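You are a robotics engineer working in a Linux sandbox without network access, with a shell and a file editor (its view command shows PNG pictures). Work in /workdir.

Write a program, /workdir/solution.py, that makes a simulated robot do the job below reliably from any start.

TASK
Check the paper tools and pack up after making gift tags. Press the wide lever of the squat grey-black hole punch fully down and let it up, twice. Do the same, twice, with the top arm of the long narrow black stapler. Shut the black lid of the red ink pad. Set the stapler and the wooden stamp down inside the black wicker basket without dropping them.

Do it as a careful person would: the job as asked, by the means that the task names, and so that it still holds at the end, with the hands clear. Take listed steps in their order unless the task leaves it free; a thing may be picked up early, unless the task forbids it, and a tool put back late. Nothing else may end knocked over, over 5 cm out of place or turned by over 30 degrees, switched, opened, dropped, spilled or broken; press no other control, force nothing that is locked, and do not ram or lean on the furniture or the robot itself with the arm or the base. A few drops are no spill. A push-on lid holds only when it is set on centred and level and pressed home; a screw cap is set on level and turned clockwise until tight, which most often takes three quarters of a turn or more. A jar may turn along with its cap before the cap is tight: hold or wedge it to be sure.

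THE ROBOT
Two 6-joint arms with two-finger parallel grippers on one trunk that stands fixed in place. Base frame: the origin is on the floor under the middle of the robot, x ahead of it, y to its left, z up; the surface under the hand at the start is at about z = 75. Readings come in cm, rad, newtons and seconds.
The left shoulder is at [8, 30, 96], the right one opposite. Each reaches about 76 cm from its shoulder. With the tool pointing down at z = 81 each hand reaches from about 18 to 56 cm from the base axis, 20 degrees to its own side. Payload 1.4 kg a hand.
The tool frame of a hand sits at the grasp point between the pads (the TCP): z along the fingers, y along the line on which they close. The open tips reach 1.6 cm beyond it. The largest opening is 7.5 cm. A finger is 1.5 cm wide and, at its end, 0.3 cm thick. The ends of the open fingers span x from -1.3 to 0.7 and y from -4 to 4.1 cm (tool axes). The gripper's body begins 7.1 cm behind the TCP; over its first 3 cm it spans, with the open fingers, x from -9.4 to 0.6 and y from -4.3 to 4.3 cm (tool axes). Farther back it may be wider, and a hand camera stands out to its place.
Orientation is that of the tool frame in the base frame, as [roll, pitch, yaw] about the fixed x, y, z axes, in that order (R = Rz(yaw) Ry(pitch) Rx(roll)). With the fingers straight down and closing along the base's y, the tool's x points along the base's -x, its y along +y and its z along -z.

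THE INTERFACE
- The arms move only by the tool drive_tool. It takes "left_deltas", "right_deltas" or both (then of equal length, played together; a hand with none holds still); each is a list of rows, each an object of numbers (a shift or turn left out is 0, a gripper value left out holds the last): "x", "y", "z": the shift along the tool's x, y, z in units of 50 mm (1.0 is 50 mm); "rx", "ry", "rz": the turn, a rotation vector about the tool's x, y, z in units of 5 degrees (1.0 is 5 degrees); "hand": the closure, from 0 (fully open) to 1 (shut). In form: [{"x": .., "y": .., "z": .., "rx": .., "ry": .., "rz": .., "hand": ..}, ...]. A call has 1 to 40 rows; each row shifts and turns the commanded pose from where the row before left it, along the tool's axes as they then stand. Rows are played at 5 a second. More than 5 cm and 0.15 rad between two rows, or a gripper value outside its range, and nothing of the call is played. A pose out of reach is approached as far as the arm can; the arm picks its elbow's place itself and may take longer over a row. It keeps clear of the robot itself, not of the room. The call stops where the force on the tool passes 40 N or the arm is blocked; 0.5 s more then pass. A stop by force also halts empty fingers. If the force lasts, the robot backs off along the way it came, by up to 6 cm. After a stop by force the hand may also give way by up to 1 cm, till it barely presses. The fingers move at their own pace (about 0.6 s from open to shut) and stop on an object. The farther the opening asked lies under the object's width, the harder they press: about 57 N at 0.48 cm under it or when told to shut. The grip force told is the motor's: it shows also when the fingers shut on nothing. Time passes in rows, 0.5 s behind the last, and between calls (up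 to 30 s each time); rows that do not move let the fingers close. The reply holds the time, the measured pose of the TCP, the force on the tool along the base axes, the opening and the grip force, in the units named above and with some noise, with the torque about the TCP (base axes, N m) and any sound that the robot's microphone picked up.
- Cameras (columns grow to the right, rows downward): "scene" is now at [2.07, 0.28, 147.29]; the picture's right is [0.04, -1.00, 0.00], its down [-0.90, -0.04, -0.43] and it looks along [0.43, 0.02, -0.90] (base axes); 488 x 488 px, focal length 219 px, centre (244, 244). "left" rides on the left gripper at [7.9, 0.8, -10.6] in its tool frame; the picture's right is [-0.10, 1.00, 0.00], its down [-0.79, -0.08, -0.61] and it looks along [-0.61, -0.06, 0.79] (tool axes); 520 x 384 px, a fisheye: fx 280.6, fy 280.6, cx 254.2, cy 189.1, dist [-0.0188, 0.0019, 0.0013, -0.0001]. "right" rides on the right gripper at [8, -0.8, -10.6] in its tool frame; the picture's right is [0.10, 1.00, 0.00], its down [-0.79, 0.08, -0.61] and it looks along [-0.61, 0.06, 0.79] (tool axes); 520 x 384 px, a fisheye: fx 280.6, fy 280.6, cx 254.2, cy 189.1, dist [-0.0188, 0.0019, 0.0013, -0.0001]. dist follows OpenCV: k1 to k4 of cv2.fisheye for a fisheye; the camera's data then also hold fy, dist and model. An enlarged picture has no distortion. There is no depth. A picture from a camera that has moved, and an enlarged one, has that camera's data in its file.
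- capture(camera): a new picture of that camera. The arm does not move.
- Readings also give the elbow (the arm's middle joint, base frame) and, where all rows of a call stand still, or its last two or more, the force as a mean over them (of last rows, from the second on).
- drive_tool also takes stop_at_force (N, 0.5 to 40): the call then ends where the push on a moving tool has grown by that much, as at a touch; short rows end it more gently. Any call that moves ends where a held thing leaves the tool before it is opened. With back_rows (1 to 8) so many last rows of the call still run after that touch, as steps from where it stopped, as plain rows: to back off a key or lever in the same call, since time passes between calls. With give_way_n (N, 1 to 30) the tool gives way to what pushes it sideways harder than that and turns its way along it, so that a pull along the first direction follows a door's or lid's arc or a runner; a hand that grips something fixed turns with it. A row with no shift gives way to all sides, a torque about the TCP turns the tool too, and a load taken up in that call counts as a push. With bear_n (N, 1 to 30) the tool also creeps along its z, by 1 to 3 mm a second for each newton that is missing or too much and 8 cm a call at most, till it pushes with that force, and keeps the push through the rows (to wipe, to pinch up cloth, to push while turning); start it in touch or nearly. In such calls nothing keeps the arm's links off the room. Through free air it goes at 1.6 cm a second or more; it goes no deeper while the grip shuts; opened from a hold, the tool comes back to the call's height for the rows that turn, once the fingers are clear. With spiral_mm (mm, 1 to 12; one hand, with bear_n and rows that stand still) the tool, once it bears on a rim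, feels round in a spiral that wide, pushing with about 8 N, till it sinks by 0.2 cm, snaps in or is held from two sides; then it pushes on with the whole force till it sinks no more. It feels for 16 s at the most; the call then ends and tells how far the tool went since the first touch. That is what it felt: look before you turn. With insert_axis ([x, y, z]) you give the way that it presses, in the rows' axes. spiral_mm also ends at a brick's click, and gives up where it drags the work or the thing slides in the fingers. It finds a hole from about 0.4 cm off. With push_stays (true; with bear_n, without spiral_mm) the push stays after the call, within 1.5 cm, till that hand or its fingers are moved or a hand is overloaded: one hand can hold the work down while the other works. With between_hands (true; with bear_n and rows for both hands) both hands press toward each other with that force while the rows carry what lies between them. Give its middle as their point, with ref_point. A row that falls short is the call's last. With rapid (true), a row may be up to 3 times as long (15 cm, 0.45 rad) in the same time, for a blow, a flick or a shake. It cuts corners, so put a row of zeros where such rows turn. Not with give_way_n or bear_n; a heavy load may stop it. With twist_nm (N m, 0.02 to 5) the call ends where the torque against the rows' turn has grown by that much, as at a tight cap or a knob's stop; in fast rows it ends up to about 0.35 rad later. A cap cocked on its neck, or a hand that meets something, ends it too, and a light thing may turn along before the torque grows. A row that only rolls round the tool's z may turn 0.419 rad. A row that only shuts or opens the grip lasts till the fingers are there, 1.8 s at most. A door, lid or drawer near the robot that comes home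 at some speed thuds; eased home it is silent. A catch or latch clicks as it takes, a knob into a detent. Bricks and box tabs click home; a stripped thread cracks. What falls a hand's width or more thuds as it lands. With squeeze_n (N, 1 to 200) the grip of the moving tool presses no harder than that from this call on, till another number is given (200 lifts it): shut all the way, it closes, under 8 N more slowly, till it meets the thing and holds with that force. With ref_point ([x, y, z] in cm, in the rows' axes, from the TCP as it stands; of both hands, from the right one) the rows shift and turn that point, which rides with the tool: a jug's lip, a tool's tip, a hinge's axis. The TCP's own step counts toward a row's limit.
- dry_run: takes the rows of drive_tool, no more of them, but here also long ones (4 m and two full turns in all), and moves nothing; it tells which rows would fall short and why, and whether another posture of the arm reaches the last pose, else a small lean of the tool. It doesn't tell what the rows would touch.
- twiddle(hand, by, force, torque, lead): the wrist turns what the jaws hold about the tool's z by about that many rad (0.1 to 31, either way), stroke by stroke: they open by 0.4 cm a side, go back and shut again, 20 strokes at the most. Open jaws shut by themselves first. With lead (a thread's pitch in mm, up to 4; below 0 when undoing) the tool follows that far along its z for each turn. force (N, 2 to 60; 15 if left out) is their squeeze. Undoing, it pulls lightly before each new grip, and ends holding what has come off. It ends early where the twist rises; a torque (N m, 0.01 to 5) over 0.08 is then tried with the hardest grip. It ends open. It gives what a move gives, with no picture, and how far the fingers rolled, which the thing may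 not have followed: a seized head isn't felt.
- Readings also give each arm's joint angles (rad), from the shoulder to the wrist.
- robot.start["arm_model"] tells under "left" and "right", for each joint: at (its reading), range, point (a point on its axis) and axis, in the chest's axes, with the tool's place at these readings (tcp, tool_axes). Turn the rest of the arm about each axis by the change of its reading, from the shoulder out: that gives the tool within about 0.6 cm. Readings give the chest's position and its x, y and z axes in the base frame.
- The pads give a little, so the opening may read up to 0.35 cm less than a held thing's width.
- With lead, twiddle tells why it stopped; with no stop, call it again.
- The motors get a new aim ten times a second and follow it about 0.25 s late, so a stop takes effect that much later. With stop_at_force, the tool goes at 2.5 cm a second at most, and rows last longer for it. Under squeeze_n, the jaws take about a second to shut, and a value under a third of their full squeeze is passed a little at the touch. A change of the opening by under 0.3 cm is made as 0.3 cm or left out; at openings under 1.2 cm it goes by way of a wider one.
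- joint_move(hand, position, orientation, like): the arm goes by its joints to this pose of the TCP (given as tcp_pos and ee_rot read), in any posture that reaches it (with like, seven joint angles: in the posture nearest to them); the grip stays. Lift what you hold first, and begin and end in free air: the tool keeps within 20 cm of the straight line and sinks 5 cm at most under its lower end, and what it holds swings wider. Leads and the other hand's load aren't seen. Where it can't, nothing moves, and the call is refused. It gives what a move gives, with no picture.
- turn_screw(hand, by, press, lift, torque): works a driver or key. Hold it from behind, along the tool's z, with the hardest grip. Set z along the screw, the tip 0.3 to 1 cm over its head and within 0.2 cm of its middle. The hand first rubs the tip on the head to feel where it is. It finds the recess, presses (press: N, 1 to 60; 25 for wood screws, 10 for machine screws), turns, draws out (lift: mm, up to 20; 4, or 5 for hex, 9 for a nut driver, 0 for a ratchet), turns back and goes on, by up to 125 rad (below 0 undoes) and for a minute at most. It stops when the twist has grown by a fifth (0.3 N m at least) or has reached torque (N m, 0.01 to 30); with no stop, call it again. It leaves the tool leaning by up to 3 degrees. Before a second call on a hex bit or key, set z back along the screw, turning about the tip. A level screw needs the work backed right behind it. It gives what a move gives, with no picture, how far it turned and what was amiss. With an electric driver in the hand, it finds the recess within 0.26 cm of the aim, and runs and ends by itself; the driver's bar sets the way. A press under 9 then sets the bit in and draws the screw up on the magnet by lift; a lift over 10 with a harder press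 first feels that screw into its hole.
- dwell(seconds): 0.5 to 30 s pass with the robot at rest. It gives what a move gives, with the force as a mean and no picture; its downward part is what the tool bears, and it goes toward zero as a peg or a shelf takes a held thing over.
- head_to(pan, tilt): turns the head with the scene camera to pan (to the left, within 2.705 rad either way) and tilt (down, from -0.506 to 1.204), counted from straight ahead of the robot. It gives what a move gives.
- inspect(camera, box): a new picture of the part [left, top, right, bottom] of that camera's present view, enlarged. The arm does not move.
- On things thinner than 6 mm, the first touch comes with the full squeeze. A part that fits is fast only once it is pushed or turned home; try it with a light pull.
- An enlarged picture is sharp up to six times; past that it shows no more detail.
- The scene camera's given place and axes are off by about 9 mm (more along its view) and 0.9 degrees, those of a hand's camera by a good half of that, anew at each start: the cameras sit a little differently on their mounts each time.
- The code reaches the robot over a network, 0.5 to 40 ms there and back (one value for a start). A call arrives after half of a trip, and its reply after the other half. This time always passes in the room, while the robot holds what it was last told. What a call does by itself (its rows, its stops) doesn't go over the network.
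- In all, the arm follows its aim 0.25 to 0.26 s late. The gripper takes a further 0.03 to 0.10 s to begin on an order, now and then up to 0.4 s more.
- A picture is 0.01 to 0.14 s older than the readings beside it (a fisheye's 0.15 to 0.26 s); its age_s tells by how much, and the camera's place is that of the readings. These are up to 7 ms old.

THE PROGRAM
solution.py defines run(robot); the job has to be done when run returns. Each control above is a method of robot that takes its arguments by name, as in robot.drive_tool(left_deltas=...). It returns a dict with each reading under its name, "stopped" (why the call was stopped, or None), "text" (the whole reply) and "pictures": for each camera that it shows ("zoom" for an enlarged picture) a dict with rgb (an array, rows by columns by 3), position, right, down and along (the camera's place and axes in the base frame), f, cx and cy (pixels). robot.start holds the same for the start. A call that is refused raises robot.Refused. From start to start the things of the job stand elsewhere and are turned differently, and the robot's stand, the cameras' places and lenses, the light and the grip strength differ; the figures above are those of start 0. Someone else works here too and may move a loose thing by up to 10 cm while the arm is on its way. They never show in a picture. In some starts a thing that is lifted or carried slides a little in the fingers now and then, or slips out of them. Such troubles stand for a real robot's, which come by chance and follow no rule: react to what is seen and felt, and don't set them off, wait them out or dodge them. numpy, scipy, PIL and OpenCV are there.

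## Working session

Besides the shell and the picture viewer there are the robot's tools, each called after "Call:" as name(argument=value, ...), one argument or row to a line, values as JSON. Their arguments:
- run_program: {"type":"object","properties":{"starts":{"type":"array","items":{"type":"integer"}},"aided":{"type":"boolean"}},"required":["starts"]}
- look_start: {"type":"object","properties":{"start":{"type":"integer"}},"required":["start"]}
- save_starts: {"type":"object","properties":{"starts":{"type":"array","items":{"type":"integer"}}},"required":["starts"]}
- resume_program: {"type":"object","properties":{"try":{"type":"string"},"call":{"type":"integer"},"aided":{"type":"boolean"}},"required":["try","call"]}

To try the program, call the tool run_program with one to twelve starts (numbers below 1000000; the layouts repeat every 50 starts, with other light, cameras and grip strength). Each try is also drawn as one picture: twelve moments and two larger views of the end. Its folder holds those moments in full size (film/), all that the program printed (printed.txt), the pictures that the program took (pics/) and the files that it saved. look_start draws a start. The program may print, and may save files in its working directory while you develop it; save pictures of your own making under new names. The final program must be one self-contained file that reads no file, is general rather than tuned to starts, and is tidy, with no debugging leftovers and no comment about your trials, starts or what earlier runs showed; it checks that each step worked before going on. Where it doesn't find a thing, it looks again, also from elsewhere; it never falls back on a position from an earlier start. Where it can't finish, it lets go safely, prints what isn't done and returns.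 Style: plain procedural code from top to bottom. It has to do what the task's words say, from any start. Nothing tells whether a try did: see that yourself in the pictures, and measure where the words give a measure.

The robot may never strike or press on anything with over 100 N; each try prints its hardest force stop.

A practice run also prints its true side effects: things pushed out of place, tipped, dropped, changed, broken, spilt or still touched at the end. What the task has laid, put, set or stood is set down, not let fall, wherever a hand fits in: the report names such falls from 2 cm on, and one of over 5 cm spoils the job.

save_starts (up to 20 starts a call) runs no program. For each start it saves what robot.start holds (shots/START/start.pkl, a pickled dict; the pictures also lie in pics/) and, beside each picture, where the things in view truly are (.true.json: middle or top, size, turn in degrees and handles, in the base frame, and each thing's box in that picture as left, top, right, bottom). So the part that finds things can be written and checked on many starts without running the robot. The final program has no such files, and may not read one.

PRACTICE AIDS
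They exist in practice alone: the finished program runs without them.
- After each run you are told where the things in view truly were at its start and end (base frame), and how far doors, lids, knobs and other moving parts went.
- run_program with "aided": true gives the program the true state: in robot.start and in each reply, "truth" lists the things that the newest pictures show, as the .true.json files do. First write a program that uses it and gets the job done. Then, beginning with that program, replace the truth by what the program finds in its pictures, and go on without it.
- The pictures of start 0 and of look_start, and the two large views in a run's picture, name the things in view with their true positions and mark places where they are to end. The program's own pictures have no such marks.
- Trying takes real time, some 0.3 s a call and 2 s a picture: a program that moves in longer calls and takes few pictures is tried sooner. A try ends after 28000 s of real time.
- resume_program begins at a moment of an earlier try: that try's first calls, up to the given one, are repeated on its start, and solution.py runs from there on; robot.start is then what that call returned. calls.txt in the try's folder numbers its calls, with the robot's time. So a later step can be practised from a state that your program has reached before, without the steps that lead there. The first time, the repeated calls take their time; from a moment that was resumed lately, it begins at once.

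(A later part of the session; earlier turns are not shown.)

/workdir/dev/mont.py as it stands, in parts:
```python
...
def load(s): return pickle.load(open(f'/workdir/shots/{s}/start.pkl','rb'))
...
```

View /workdir/dev/m0.png

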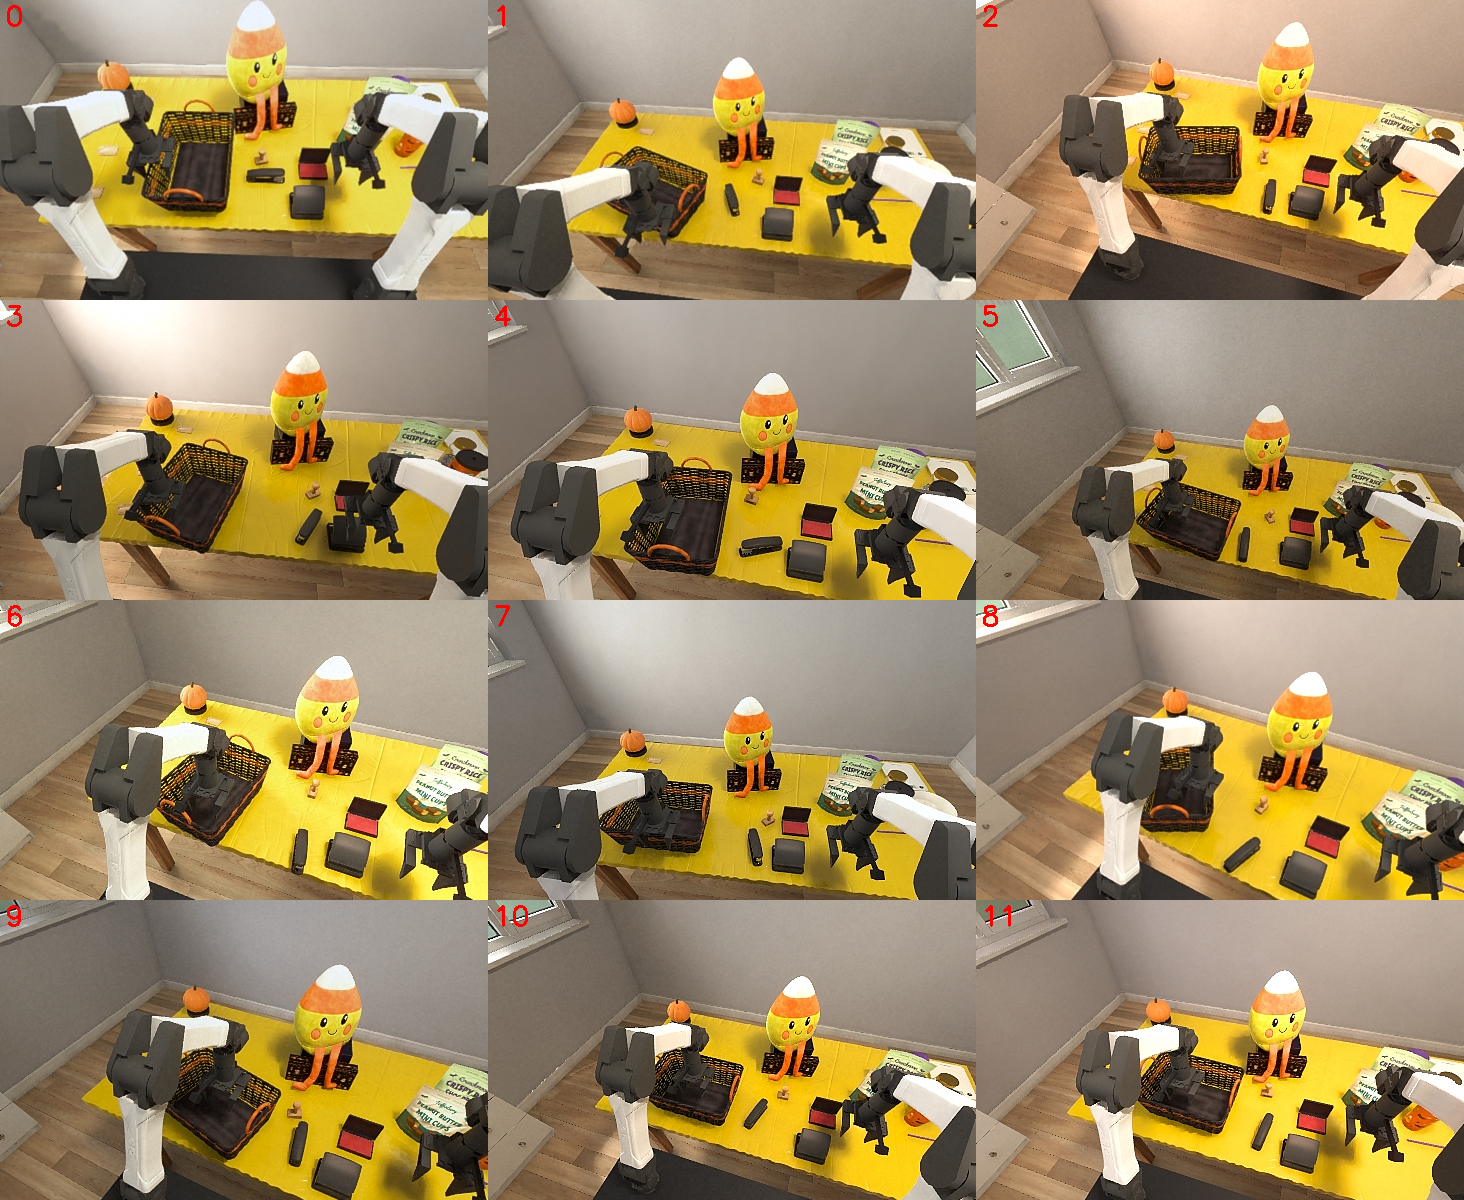

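View /workdir/dev/m1.png

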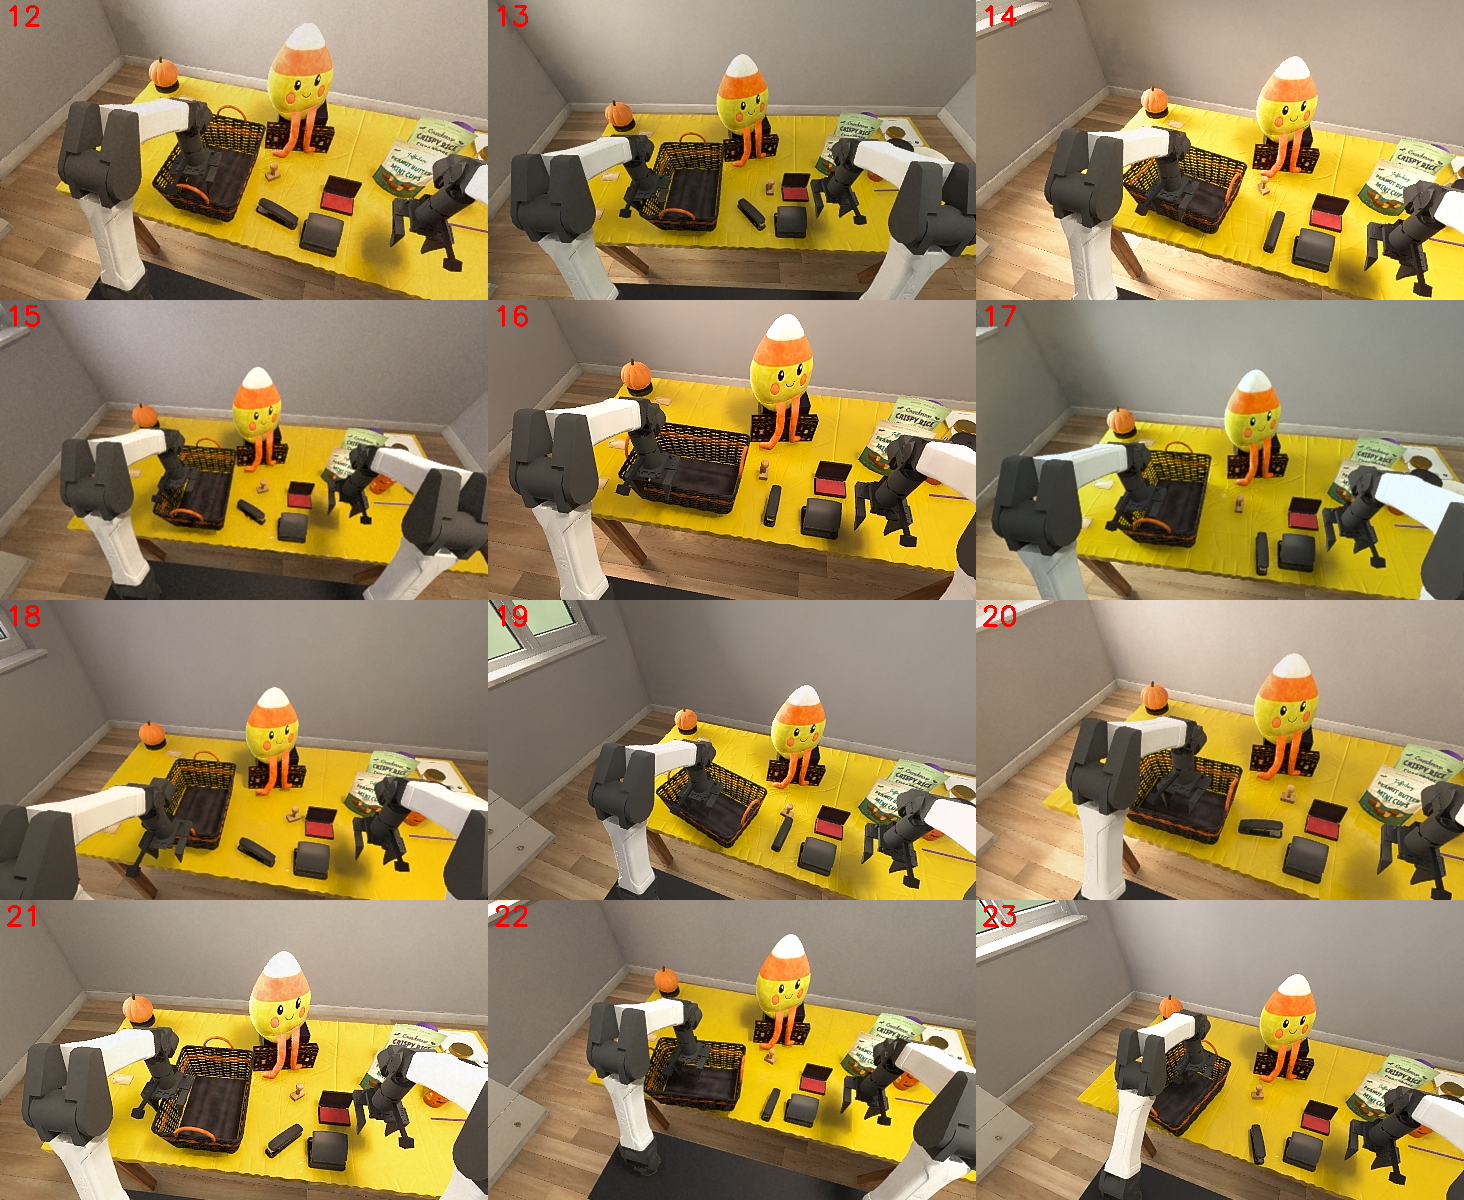

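```bash
cd /workdir; python3 - <<'EOF'
import json,pickle
for s in [1,2,3,18,23]:
    T={}
    for c in ['scene','left','right']:
        for t in json.load(open(f'/workdir/shots/{s}/pics/000_{c}.true.json'))['things']:
            T.setdefault(t['name'],t)
    print(s)
    for n,t in T.items():
        t=dict(t); t.pop('box',0); 
        if s==1 or 'stapler' in n or 'basket' in n or 'stamp' in n: print('  ',t)
for s in range(30):
    d=pickle.load(open(f'/workdir/shots/{s}/start.pkl','rb'))
    P=d['pictures']
    print(s,d['head pan, tilt'],P['scene']['position'],P['scene']['f'],P['scene']['rgb'].shape,[ (P[c]['f'],P[c]['cx'],P[c]['cy'],P[c].get('model'),P[c]['rgb'].shape) for c in ['right']], d['left_ee_rot'],d['right_ee_rot'])
EOF
```

```text
1
   {'name': 'hole punch lever', 'centre': [48.0, -10.0, 80.8], 'handles': [[50.7, -10.0, 82.2]], 'moves': 'turns', 'axis': [0.0, 1.0, 0.0], 'pivot': [44.1, -10.0, 78.4], 'now': -0.0, 'shut_open': [0.0, 16.0]}
   {'name': 'stapler arm', 'centre': [57.8, 8.6, 79.1], 'handles': [[53.9, 7.3, 80.6]], 'moves': 'turns', 'axis': [0.34, -0.94, 0.0], 'pivot': [63.3, 10.6, 77.4], 'now': -0.0, 'shut_open': [0.0, 9.0]}
   {'name': 'ink pad lid', 'centre': [66.9, -14.0, 79.4], 'handles': [[67.2, -14.0, 82.9]], 'moves': 'turns', 'axis': [0.0, 1.0, 0.0], 'pivot': [65.6, -14.0, 76.0], 'now': 100.0, 'shut_open': [0.0, 180.0]}
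   {'name': 'stapler', 'centre': [57.7, 8.6, 76.6], 'size': [15.0, 3.8, 3.2], 'yaw': 20.0, 'tilt': 0, 'foot_top_z': [75.0, 78.2]}
   {'name': 'boo basket', 'centre': [54.1, 39.1, 84.6], 'size': [37.4, 27.0, 19.3], 'yaw': 69.0, 'tilt': 0, 'foot_top_z': [75.0, 94.3]}
   {'name': 'boo stamp', 'centre': [70.1, -1.7, 78.6], 'size': [5.2, 3.2, 7.2], 'yaw': 71.0, 'tilt': 0, 'foot_top_z': [75.0, 82.2]}
   {'name': 'hole punch', 'centre': [47.0, -10.0, 76.9], 'size': [11.5, 10.5, 3.8], 'yaw': 90.0, 'tilt': 0, 'foot_top_z': [75.0, 78.8]}
   {'name': 'ink pad', 'centre': [62.0, -14.0, 75.7], 'size': [11.0, 7.1, 1.4], 'yaw': -90.0, 'tilt': 0, 'foot_top_z': [75.0, 76.4]}
   {'name': 'pouch of peanut butter cups', 'centre': [75.5, -32.5, 84.7], 'size': [16.5, 7.3, 19.5], 'yaw': -112.0, 'tilt': 0, 'foot_top_z': [75.0, 94.5]}
   {'name': 'tumbler lid', 'centre': [73.5, -51.5, 92.0], 'size': [10.0, 9.7, 1.4], 'yaw': -80.0, 'tilt': 0, 'foot_top_z': [91.3, 92.7]}
   {'name': 'halloween tumbler', 'centre': [73.5, -51.5, 83.6], 'size': [9.2, 9.0, 17.2], 'yaw': -80.0, 'tilt': 0, 'foot_top_z': [75.0, 92.2]}
   {'name': 'straw', 'centre': [65.8, -60.0, 75.4], 'size': [23.0, 0.8, 0.8], 'yaw': -87.0, 'tilt': 0, 'foot_top_z': [75.0, 75.8]}
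2
   {'name': 'stapler arm', 'centre': [47.2, -6.2, 79.1], 'handles': [[43.1, -6.4, 80.6]], 'moves': 'turns', 'axis': [0.05, -1.0, 0.0], 'pivot': [53.0, -5.9, 77.4], 'now': -0.0, 'shut_open': [0.0, 9.0]}
   {'name': 'stapler', 'centre': [47.1, -6.2, 76.6], 'size': [15.0, 3.8, 3.2], 'yaw': 3.0, 'tilt': 0, 'foot_top_z': [75.0, 78.2]}
   {'name': 'boo basket', 'centre': [51.7, 26.8, 84.6], 'size': [37.4, 27.0, 19.3], 'yaw': -75.0, 'tilt': 0, 'foot_top_z': [75.0, 94.3]}
   {'name': 'boo stamp', 'centre': [66.3, -0.5, 78.6], 'size': [5.2, 3.2, 7.2], 'yaw': 17.0, 'tilt': 0, 'foot_top_z': [75.0, 82.2]}
3
   {'name': 'stapler arm', 'centre': [49.5, -17.7, 79.1], 'handles': [[45.9, -15.7, 80.6]], 'moves': 'turns', 'axis': [-0.48, -0.88, 0.0], 'pivot': [54.6, -20.5, 77.4], 'now': -0.0, 'shut_open': [0.0, 9.0]}
   {'name': 'stapler', 'centre': [49.4, -17.6, 76.6], 'size': [15.0, 3.8, 3.2], 'yaw': -29.0, 'tilt': 0, 'foot_top_z': [75.0, 78.2]}
   {'name': 'boo basket', 'centre': [53.9, 23.3, 84.6], 'size': [37.4, 27.0, 19.3], 'yaw': 165.0, 'tilt': 0, 'foot_top_z': [75.0, 94.3]}
   {'name': 'boo stamp', 'centre': [65.1, -20.0, 78.6], 'size': [5.2, 3.2, 7.2], 'yaw': -59.0, 'tilt': 0, 'foot_top_z': [75.0, 82.2]}
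18
   {'name': 'stapler arm', 'centre': [42.4, 4.2, 79.1], 'handles': [[44.0, 8.0, 80.6]], 'moves': 'turns', 'axis': [-0.93, 0.37, 0.0], 'pivot': [40.3, -1.2, 77.4], 'now': -0.0, 'shut_open': [0.0, 9.0]}
   {'name': 'stapler', 'centre': [42.5, 4.3, 76.6], 'size': [15.0, 3.8, 3.2], 'yaw': -112.0, 'tilt': 0, 'foot_top_z': [75.0, 78.2]}
   {'name': 'boo basket', 'centre': [57.9, 30.4, 84.6], 'size': [37.4, 27.0, 19.3], 'yaw': -179.0, 'tilt': 0, 'foot_top_z': [75.0, 94.3]}
   {'name': 'boo stamp', 'centre': [61.3, -8.7, 78.6], 'size': [5.2, 3.2, 7.2], 'yaw': 119.0, 'tilt': 0, 'foot_top_z': [75.0, 82.2]}
23
   {'name': 'stapler arm', 'centre': [39.7, 1.0, 79.1], 'handles': [[35.9, -0.6, 80.6]], 'moves': 'turns', 'axis': [0.38, -0.92, 0.0], 'pivot': [45.0, 3.2, 77.4], 'now': -0.0, 'shut_open': [0.0, 9.0]}
   {'name': 'stapler', 'centre': [39.6, 0.9, 76.6], 'size': [15.0, 3.8, 3.2], 'yaw': 23.0, 'tilt': 0, 'foot_top_z': [75.0, 78.2]}
   {'name': 'boo basket', 'centre': [50.3, 37.0, 84.6], 'size': [37.4, 27.0, 19.3], 'yaw': 167.0, 'tilt': 0, 'foot_top_z': [75.0, 94.3]}
   {'name': 'boo stamp', 'centre': [62.5, 6.7, 78.6], 'size': [5.2, 3.2, 7.2], 'yaw': 111.0, 'tilt': 0, 'foot_top_z': [75.0, 82.2]}
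0 [0.042, 1.126] [  2.07   0.28 147.29] 219.4 (488, 488, 3) [(280.6, 254.2, 189.1, 'fisheye', (384, 520, 3))] [-3.133, 0.0, -3.14] [-3.134, 0.002, 3.14]
1 [0.122, 0.955] [  3.33   0.97 148.56] 218.3 (488, 488, 3) [(280.6, 254.2, 189.1, 'fisheye', (384, 520, 3))] [3.134, 0.0, 3.131] [3.135, 0.007, -3.13]
2 [0.279, 1.086] [  2.13   1.94 147.57] 206.1 (488, 488, 3) [(280.6, 254.2, 189.1, 'fisheye', (384, 520, 3))] [3.136, 0.007, -3.135] [-3.135, 0.004, -3.142]
3 [0.117, 0.93] [  3.5    0.94 148.76] 236.6 (488, 488, 3) [(280.6, 254.2, 189.1, 'fisheye', (384, 520, 3))] [3.135, 0.009, 3.133] [-3.136, 0.002, -3.133]
4 [0.216, 0.834] [  3.95   1.88 149.56] 250.4 (488, 488, 3) [(280.6, 254.2, 189.1, 'fisheye', (384, 520, 3))] [3.135, 0.005, 3.135] [-3.135, 0.002, 3.14]
5 [0.236, 0.883] [  3.63   1.98 149.15] 184.2 (488, 488, 3) [(280.6, 254.2, 189.1, 'fisheye', (384, 520, 3))] [3.137, -0.004, 3.131] [3.136, 0.0, -3.142]
6 [0.353, 0.909] [  3.17   2.86 148.92] 247.2 (488, 488, 3) [(280.6, 254.2, 189.1, 'fisheye', (384, 520, 3))] [-3.135, 0.005, 3.136] [3.136, -0.002, 3.142]
7 [0.115, 0.833] [  4.1    1.02 149.58] 220.8 (488, 488, 3) [(280.6, 254.2, 189.1, 'fisheye', (384, 520, 3))] [-3.136, -0.012, 3.131] [-3.136, 0.007, -3.135]
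8 [0.466, 0.946] [  2.58   3.62 148.63] 228.2 (488, 488, 3) [(280.6, 254.2, 189.1, 'fisheye', (384, 520, 3))] [3.134, 0.011, -3.142] [3.135, 0.002, 3.142]
9 [0.433, 0.929] [  2.81   3.42 148.78] 240.1 (488, 488, 3) [(280.6, 254.2, 189.1, 'fisheye', (384, 520, 3))] [3.135, 0.002, 3.134] [3.135, 0.007, -3.142]
10 [0.298, 1.002] [  2.7    2.25 148.18] 191.5 (488, 488, 3) [(280.6, 254.2, 189.1, 'fisheye', (384, 520, 3))] [-3.137, 0.01, 3.131] [-3.137, -0.002, -3.14]
11 [0.291, 0.979] [  2.88   2.24 148.36] 208.2 (488, 488, 3) [(280.6, 254.2, 189.1, 'fisheye', (384, 520, 3))] [3.135, 0.007, 3.135] [3.135, 0.005, 3.141]
12 [0.304, 0.997] [  2.73   2.29 148.23] 246.1 (488, 488, 3) [(280.6, 254.2, 189.1, 'fisheye', (384, 520, 3))] [-3.138, 0.007, 3.135] [3.135, 0.002, 3.141]
13 [0.049, 0.984] [  3.16   0.38 148.32] 209.8 (488, 488, 3) [(280.6, 254.2, 189.1, 'fisheye', (384, 520, 3))] [3.138, -0.002, 3.131] [3.142, 0.0, 3.142]
14 [0.3, 0.904] [  3.35   2.46 148.97] 249.2 (488, 488, 3) [(280.6, 254.2, 189.1, 'fisheye', (384, 520, 3))] [3.133, 0.0, 3.131] [3.135, -0.002, 3.14]
15 [0.089, 1.002] [  3.01   0.68 148.18] 185.8 (488, 488, 3) [(280.6, 254.2, 189.1, 'fisheye', (384, 520, 3))] [3.136, 0.004, 3.133] [3.135, 0.002, -3.142]
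16 [0.173, 0.993] [  2.98   1.33 148.25] 252.1 (488, 488, 3) [(280.6, 254.2, 189.1, 'fisheye', (384, 520, 3))] [3.136, 0.017, 3.138] [3.136, 0.0, -3.141]
17 [0.141, 0.916] [  3.56   1.16 148.87] 231.4 (488, 488, 3) [(280.6, 254.2, 189.1, 'fisheye', (384, 520, 3))] [-3.134, 0.009, -3.141] [-3.136, -0.012, -3.136]
18 [0.166, 0.846] [  3.96   1.43 149.45] 220.9 (488, 488, 3) [(280.6, 254.2, 189.1, 'fisheye', (384, 520, 3))] [-3.134, -0.016, 3.133] [3.135, 0.005, -3.142]
19 [0.354, 0.908] [  3.19   2.87 148.94] 204.3 (488, 488, 3) [(280.6, 254.2, 189.1, 'fisheye', (384, 520, 3))] [3.135, -0.014, 3.133] [3.135, 0.0, -3.142]
20 [0.353, 0.909] [  3.17   2.87 148.92] 248.3 (488, 488, 3) [(280.6, 254.2, 189.1, 'fisheye', (384, 520, 3))] [3.133, 0.007, 3.131] [3.133, 0.002, -3.141]
21 [0.119, 0.976] [  3.17   0.93 148.38] 236.6 (488, 488, 3) [(280.6, 254.2, 189.1, 'fisheye', (384, 520, 3))] [3.133, 0.002, -3.142] [3.129, -0.003, -3.142]
22 [0.284, 1.082] [  2.15   1.97 147.59] 197.7 (488, 488, 3) [(280.6, 254.2, 189.1, 'fisheye', (384, 520, 3))] [3.136, 0.005, 3.131] [3.136, 0.007, -3.14]
23 [0.347, 0.937] [  3.01   2.76 148.69] 207.3 (488, 488, 3) [(280.6, 254.2, 189.1, 'fisheye', (384, 520, 3))] [-3.135, 0.01, 3.142] [3.136, 0.003, -3.133]
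24 [0.307, 1.054] [  2.31   2.2  147.8 ] 183.3 (488, 488, 3) [(280.6, 254.2, 189.1, 'fisheye', (384, 520, 3))] [-3.136, -0.002, -3.14] [3.135, 0.0, -3.142]
25 [0.082, 0.913] [  3.65   0.68 148.9 ] 223.3 (488, 488, 3) [(280.6, 254.2, 189.1, 'fisheye', (384, 520, 3))] [3.133, -0.002, 3.14] [-3.135, 0.005, -3.142]
26 [0.12, 0.764] [  4.48   1.1  150.19] 226.4 (488, 488, 3) [(280.6, 254.2, 189.1, 'fisheye', (384, 520, 3))] [3.135, 0.0, 3.135] [3.137, -0.012, -3.131]
27 [0.293, 0.937] [  3.15   2.34 148.69] 203.4 (488, 488, 3) [(280.6, 254.2, 189.1, 'fisheye', (384, 520, 3))] [3.136, 0.0, 3.142] [3.136, 0.0, 3.142]
28 [0.03, 1.051] [  2.68   0.22 147.83] 204.6 (488, 488, 3) [(280.6, 254.2, 189.1, 'fisheye', (384, 520, 3))] [-3.135, 0.007, 3.14] [3.134, 0.004, -3.14]
29 [0.248, 0.956] [  3.12   1.95 148.54] 215.2 (488, 488, 3) [(280.6, 254.2, 189.1, 'fisheye', (384, 520, 3))] [3.135, -0.014, 3.138] [-3.13, 0.004, -3.138]
```

```bash
cd /workdir; cat > solution.py <<'EOF'
import numpy as np, os, pickle, time
def px(pic,p):
    d=np.array(p)-pic['position']
    return np.array([pic['cx']+pic['f']*(d@pic['right'])/(d@pic['along']),pic['cy']+pic['f']*(d@pic['down'])/(d@pic['along'])])
def run(robot):
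    print(os.getcwd(), os.listdir('.'), os.cpu_count())
    print([a for a in dir(robot) if not a.startswith('_')])
    T={t['name']:t for t in robot.start['truth']} if isinstance(robot.start['truth'],list) else robot.start['truth']
    print(type(robot.start['truth']), list(T))
    r=robot.drive_tool(left_deltas=[{'z':-0.6}]*4,right_deltas=[{'z':-0.6}]*4)
    print({k:v for k,v in r.items() if k not in('pictures','truth')}, list(r['pictures']))
    r=robot.drive_tool(left_deltas=[{'y':0.6,'x':0.3}]*7,right_deltas=[{'y':-0.6,'x':0.3}]*7)
    print(r['text'])
    r=robot.capture(camera='scene'); print({k:v for k,v in r.items() if k not in('pictures','truth')})
    pic=r['pictures']['scene']
    for n,h in [('hole punch',11),('stapler',11),('ink pad',11),('boo stamp',8),('boo basket',26)]:
        c=np.array(T[n]['centre']); u=px(pic,c); s=h*pic['f']/((c-pic['position'])@pic['along'])
        r=robot.inspect(camera='scene',box=[int(u[0]-s),int(u[1]-s),int(u[0]+s),int(u[1]+s)])
        z=r['pictures']['zoom']; print(n,s,{k:(v if k!='rgb' else v.shape) for k,v in z.items()}, r['text'])
    r=robot.dry_run(right_deltas=[{'x':-6.0},{'x':-4}]); print({k:v for k,v in r.items() if k not in('pictures','truth')})
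    r=robot.head_to(pan=0.0,tilt=1.0); print({k:v for k,v in r.items() if k not in('pictures','truth')}, list(r['pictures']))
EOF
```

```text
(no output)
```

Call:
run_program(
  starts=[0],
  aided=true,
)

```text
start 0: the program ran to its end; ended at 5 s after 10 calls; force stops 0; side effects: none; picture: runs/004_start0/film.png
truly, at the start (base frame, cm): hole punch lever middle [38.0, -20.0, 80.8], turned to -0.0 degrees (shut 0.0, open 16.0); stapler arm middle [48.2, -5.5, 79.1], turned to -0.0 degrees (shut 0.0, open 9.0); ink pad lid middle [56.9, -24.0, 79.4], turned to 100.0 degrees (shut 0.0, open 180.0); stapler middle [48.2, -5.6, 76.6], turned 90.0 degrees; boo basket middle [50.0, 20.0, 84.6], turned 0.0 degrees; boo stamp middle [56.4, -4.0, 78.6], turned -75.0 degrees; hole punch middle [37.0, -20.0, 76.9], turned 90.0 degrees; ink pad middle [52.0, -24.0, 75.7], turned -90.0 degrees; pouch of peanut butter cups middle [65.5, -42.5, 84.7], turned -112.0 degrees; wooden gift tag middle [40.0, 60.0, 75.2], turned -90.0 degrees; wooden gift tag middle [60.0, 60.0, 75.2], turned -90.0 degrees; tumbler lid middle [63.5, -61.5, 92.0], turned -80.0 degrees; halloween tumbler middle [63.5, -61.5, 83.6], turned -80.0 degrees; bath bomb box flap middle [77.3, -17.2, 80.3], turned to 0.0 degrees (shut 0.0, open 150.0); black bath bomb box middle [74.8, -4.8, 80.4], turned -79.0 degrees; straw middle [55.8, -70.0, 75.4], turned -87.0 degrees
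truly, at the end (base frame, cm): hole punch lever middle [38.0, -20.0, 80.8], turned to -0.0 degrees (shut 0.0, open 16.0); stapler arm middle [48.2, -5.5, 79.1], turned to -0.0 degrees (shut 0.0, open 9.0); ink pad lid middle [56.9, -24.0, 79.4], turned to 100.0 degrees (shut 0.0, open 180.0); stapler middle [48.2, -5.6, 76.6], turned 90.0 degrees; boo basket middle [50.0, 20.0, 84.6], turned 0.0 degrees; boo stamp middle [56.4, -4.0, 78.6], turned -75.0 degrees; wooden gift tag middle [40.0, 60.0, 75.2], turned -90.0 degrees; tumbler lid middle [63.5, -61.5, 92.0], turned -80.0 degrees; hole punch middle [37.0, -20.0, 76.9], turned 90.0 degrees; halloween tumbler middle [63.5, -61.5, 83.6], turned -80.0 degrees; wooden gift tag middle [60.0, 60.0, 75.2], turned -90.0 degrees; pouch of peanut butter cups middle [65.5, -42.5, 84.7], turned -112.0 degrees; straw middle [55.8, -70.0, 75.4], turned -87.0 degrees; ink pad middle [52.0, -24.0, 75.7], turned -90.0 degrees
truly, parts that move: hole punch lever turns from 0 (shut) to 16 (open) degrees: -0 at the start, -0 to -0 on the way, -0 at the end; stapler arm turns from 0 (shut) to 9 (open) degrees: -0 at the start, -0 to -0 on the way, -0 at the end; ink pad lid turns from 0 (shut) to 180 (open) degrees: 100 at the start, 100 to 100 on the way, 100 at the end; bath bomb box flap turns from 0 (shut) to 150 (open) degrees: 0 at the start, 0 to 0 on the way, 0 at the end
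-0.9991,  0.    ]), 'down': array([-0.9018, -0.0374, -0.4306]), 'along': array([ 0.4302,  0.0179, -0.9026]), 'f': 2549.4, 'cx': 52.3, 'cy': 825.0, 'age_s': 0.039, 'rgb': (488, 488, 3)} 11.62 times; it has an f, cx and cy of its own
boo basket 73.55344040918015 {'position': array([  2.07,   0.28, 147.29]), 'right': array([ 0.0415, -0.9991,  0.    ]), 'down': array([-0.9018, -0.0374, -0.4306]), 'along': array([ 0.4302,  0.0178, -0.9026]), 'f': 728.4, 'cx': 411.6, 'cy': 405.0, 'age_s': 0.036, 'rgb': (488, 488, 3)} 3.32 times; it has an f, cx and cy of its own
{'stopped': None, 'text': 'right hand would fall short: row 1, 2 (row 1: joint 4 at its end (1 is at the shoulder); short by 24.0 cm and 0.0 rad; no clear posture reaches the last pose from here)', 'right hand would fall short': 'row 1, 2 (row 1: joint 4 at its end (1 is at the shoulder); short by 24.0 cm and 0.0 rad; no clear posture reaches the last pose from here)'}
{'stopped': None, 'text': 't: 4.6\nleft_tcp_pos: [29.06, 51.0, 100.36]\nleft_ee_rot: [3.14, 0.0, -3.136]\nleft_ft_force: [-2.3, -2.5, -1.8]\nleft_ft_torque: [0.07, 0.0, 0.01]\nleft_gripper_width: 7.5\nleft_gripper_force: 0.1\nleft_joint angles: [-0.653, 0.29, 0.0, 1.4, 1.452, 1.573, -0.648]\nleft_elbow: [13.59, 35.79, 121.3]\nright_tcp_pos: [28.82, -50.92, 100.61]\nright_ee_rot: [-3.126, -0.004, 3.138]\nright_ft_force: [-3.3, 2.6, -2.1]\nright_ft_torque: [-0.03, 0.06, -0.01]\nright_gripper_width: 7.5\nright_gripper_force: 0.0\nright_joint angles: [-0.649, 0.276, 0.0, 1.408, 1.452, 1.585, -0.644]\nright_elbow: [13.31, -35.49, 121.41]\nchest position: [0.01, 0.01, 95.99]\nchest axes: [[1.0, 0.0, 0.0], [0.0, 1.0, 0.0], [0.0, 0.0, 1.0]]\nhead pan, tilt: [0.002, 1.0]', 't': 4.6, 'left_tcp_pos': [29.06, 51.0, 100.36], 'left_ee_rot': [3.14, 0.0, -3.136], 'left_ft_force':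 [-2.3, -2.5, -1.8], 'left_ft_torque': [0.07, 0.0, 0.01], 'left_gripper_width': 7.5, 'left_gripper_force': 0.1, 'left_joint angles': [-0.653, 0.29, 0.0, 1.4, 1.452, 1.573, -0.648], 'left_elbow': [13.59, 35.79, 121.3], 'right_tcp_pos': [28.82, -50.92, 100.61], 'right_ee_rot': [-3.126, -0.004, 3.138], 'right_ft_force': [-3.3, 2.6, -2.1], 'right_ft_torque': [-0.03, 0.06, -0.01], 'right_gripper_width': 7.5, 'right_gripper_force': 0.0, 'right_joint angles': [-0.649, 0.276, 0.0, 1.408, 1.452, 1.585, -0.644], 'right_elbow': [13.31, -35.49, 121.41], 'chest position': [0.01, 0.01, 95.99], 'chest axes': [[1.0, 0.0, 0.0], [0.0, 1.0, 0.0], [0.0, 0.0, 1.0]], 'head pan, tilt': [0.002, 1.0]} []
```

```bash
cd /workdir; ls -R runs/004_start0; head -c 2500 runs/004_start0/printed.txt; cat runs/004_start0/calls.txt | cut -c1-250; python3 -c "
import cv2,glob,numpy as np
f=sorted(glob.glob('runs/004_start0/pics/*zoom.png'))
ims=[cv2.resize(cv2.imread(x),(488,488)) for x in f]
ims+= [ims[0]*0]*(6-len(ims))
cv2.imwrite('dev/v.png',np.vstack([np.hstack(ims[:3]),np.hstack(ims[3:])]))"
```

```text
runs/004_start0:
calls.txt
film
film.png
pics
printed.txt
solution.py

runs/004_start0/film:
00_0s.png
01_0s.png
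02_0s.png
03_3s.png
04_3s.png
05_3s.png
06_3s.png
07_3s.png
08_3s.png
09_5s.png
10_5s.png
11_5s.png

runs/004_start0/pics:
000_left.json
000_left.png
000_right.json
000_right.png
000_scene.json
000_scene.png
003_scene.json
003_scene.png
004_zoom.json
004_zoom.png
005_zoom.json
005_zoom.png
006_zoom.json
006_zoom.png
007_zoom.json
007_zoom.png
008_zoom.json
008_zoom.png
/workdir/runs/004_start0 ['.link', 'solution.py', 'printed.txt', 'pics'] 2
['Refused', 'start']
<class 'list'> ['hole punch lever', 'stapler arm', 'ink pad lid', 'stapler', 'boo basket', 'boo stamp', 'hole punch', 'ink pad', 'pouch of peanut butter cups', 'wooden gift tag', 'tumbler lid', 'halloween tumbler', 'bath bomb box flap', 'black bath bomb box', 'straw']
{'stopped': None, 'text': "t: 1.4\nleft_tcp_pos: [39.7, 30.05, 100.25]\nleft_ee_rot: [-3.133, -0.005, -3.14]\nleft_ft_force: [-4.8, 0.2, -3.0]\nleft_ft_torque: [-0.02, -0.05, 0.01]\nleft_gripper_width: 7.5\nleft_gripper_force: 0.0\nleft_joint angles: [-0.005, 0.445, 0.0, 1.189, 1.511, 1.562, -0.003]\nleft_elbow: [19.39, 30.08, 119.8]\nright_tcp_pos: [39.62, -30.27, 100.29]\nright_ee_rot: [-3.134, -0.003, -3.141]\nright_ft_force: [-6.8, -0.2, -4.2]\nright_ft_torque: [0.0, -0.05, 0.0]\nright_gripper_width: 7.5\nright_gripper_force: 0.1\nright_joint angles: [-0.003, 0.442, 0.0, 1.192, 1.511, 1.578, -0.002]\nright_elbow: [19.3, -30.0, 119.89]\nleft joints allow a turn about the tool's z of: [2.094, -2.094]\nright joints allow a turn about the tool's z of: [2.094, -2.094]\nchest position: [0.01, 0.01, 95.99]\nchest axes: [[1.0, 0.0, 0.0], [0.0, 1.0, 0.0], [0.0, 0.0, 1.0]]\nhead pan, tilt: [0.042, 1.126]", 't': 1.4, 'left_tcp_pos': [39.7, 30.05, 100.25], 'left_ee_rot': [-3.133, -0.005, -3.14], 'left_ft_force': [-4.8, 0.2, -3.0], 'left_ft_torque': [-0.02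, -0.05, 0.01], 'left_gripper_width': 7.5, 'left_gripper_force': 0.0, 'left_joint angles': [-0.005, 0.445, 0.0, 1.189, 1.511, 1.562, -0.003], 'left_elbow': [19.39, 30.08, 119.8], 'right_tcp_pos': [39.62, -30.27, 100.29], 'right_ee_rot': [-3.134, -0.003, -3.141], 'right_ft_force': [-6.8, -0.2, -4.2], 'right_ft_torque': [0.0, -0.05, 0.0], 'right_gripper_width': 7.5, 'right_gripper_force': 0.1, 'right_joint angles': [-0.003, 0.442, 0.0, 1.192, 1.511, 1.578, -0.002], 'right_elbow': [19.3, -30.0, 119.89], "left joints allow a turn about the tool's z of": [2.094, -2.094], "right joints allow a turn about the tool's z of": [2.094, -2.094], 'chest position': [0.01, 0.01, 95.99], 'chest axes': [[1.0, 0.0, 0.0], [0.0, 1.0, 0.0], [0.0, 0.0, 1.0]], 'head pan, tilt': [0.042, 1.126]} []
t: 3.3
left_tcp_pos: [29.09, 50.95, 100.33]
left_ee_rot: [3.14, 0.0, -3.136]
left_ft_force: [-3.6, -1.2, -2.2]
left_ft_torque: [0.05, 0.03, 0.04]
left_gripper_width: 7.5
left_gripper_force: 0.0
left_joint angles: [-0.651, 0.29, 0.0, 1.4, 1.452, 1.571, -0.646]
left_elbow: [13.59, 35.79, 11 1.4 s drive_tool
2 3.3 s drive_tool
3 3.3 s capture
4 3.4 s inspect
5 3.4 s inspect
6 3.4 s inspect
7 3.5 s inspect
8 3.5 s inspect
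9 3.5 s dry_run
10 4.6 s head_to
```

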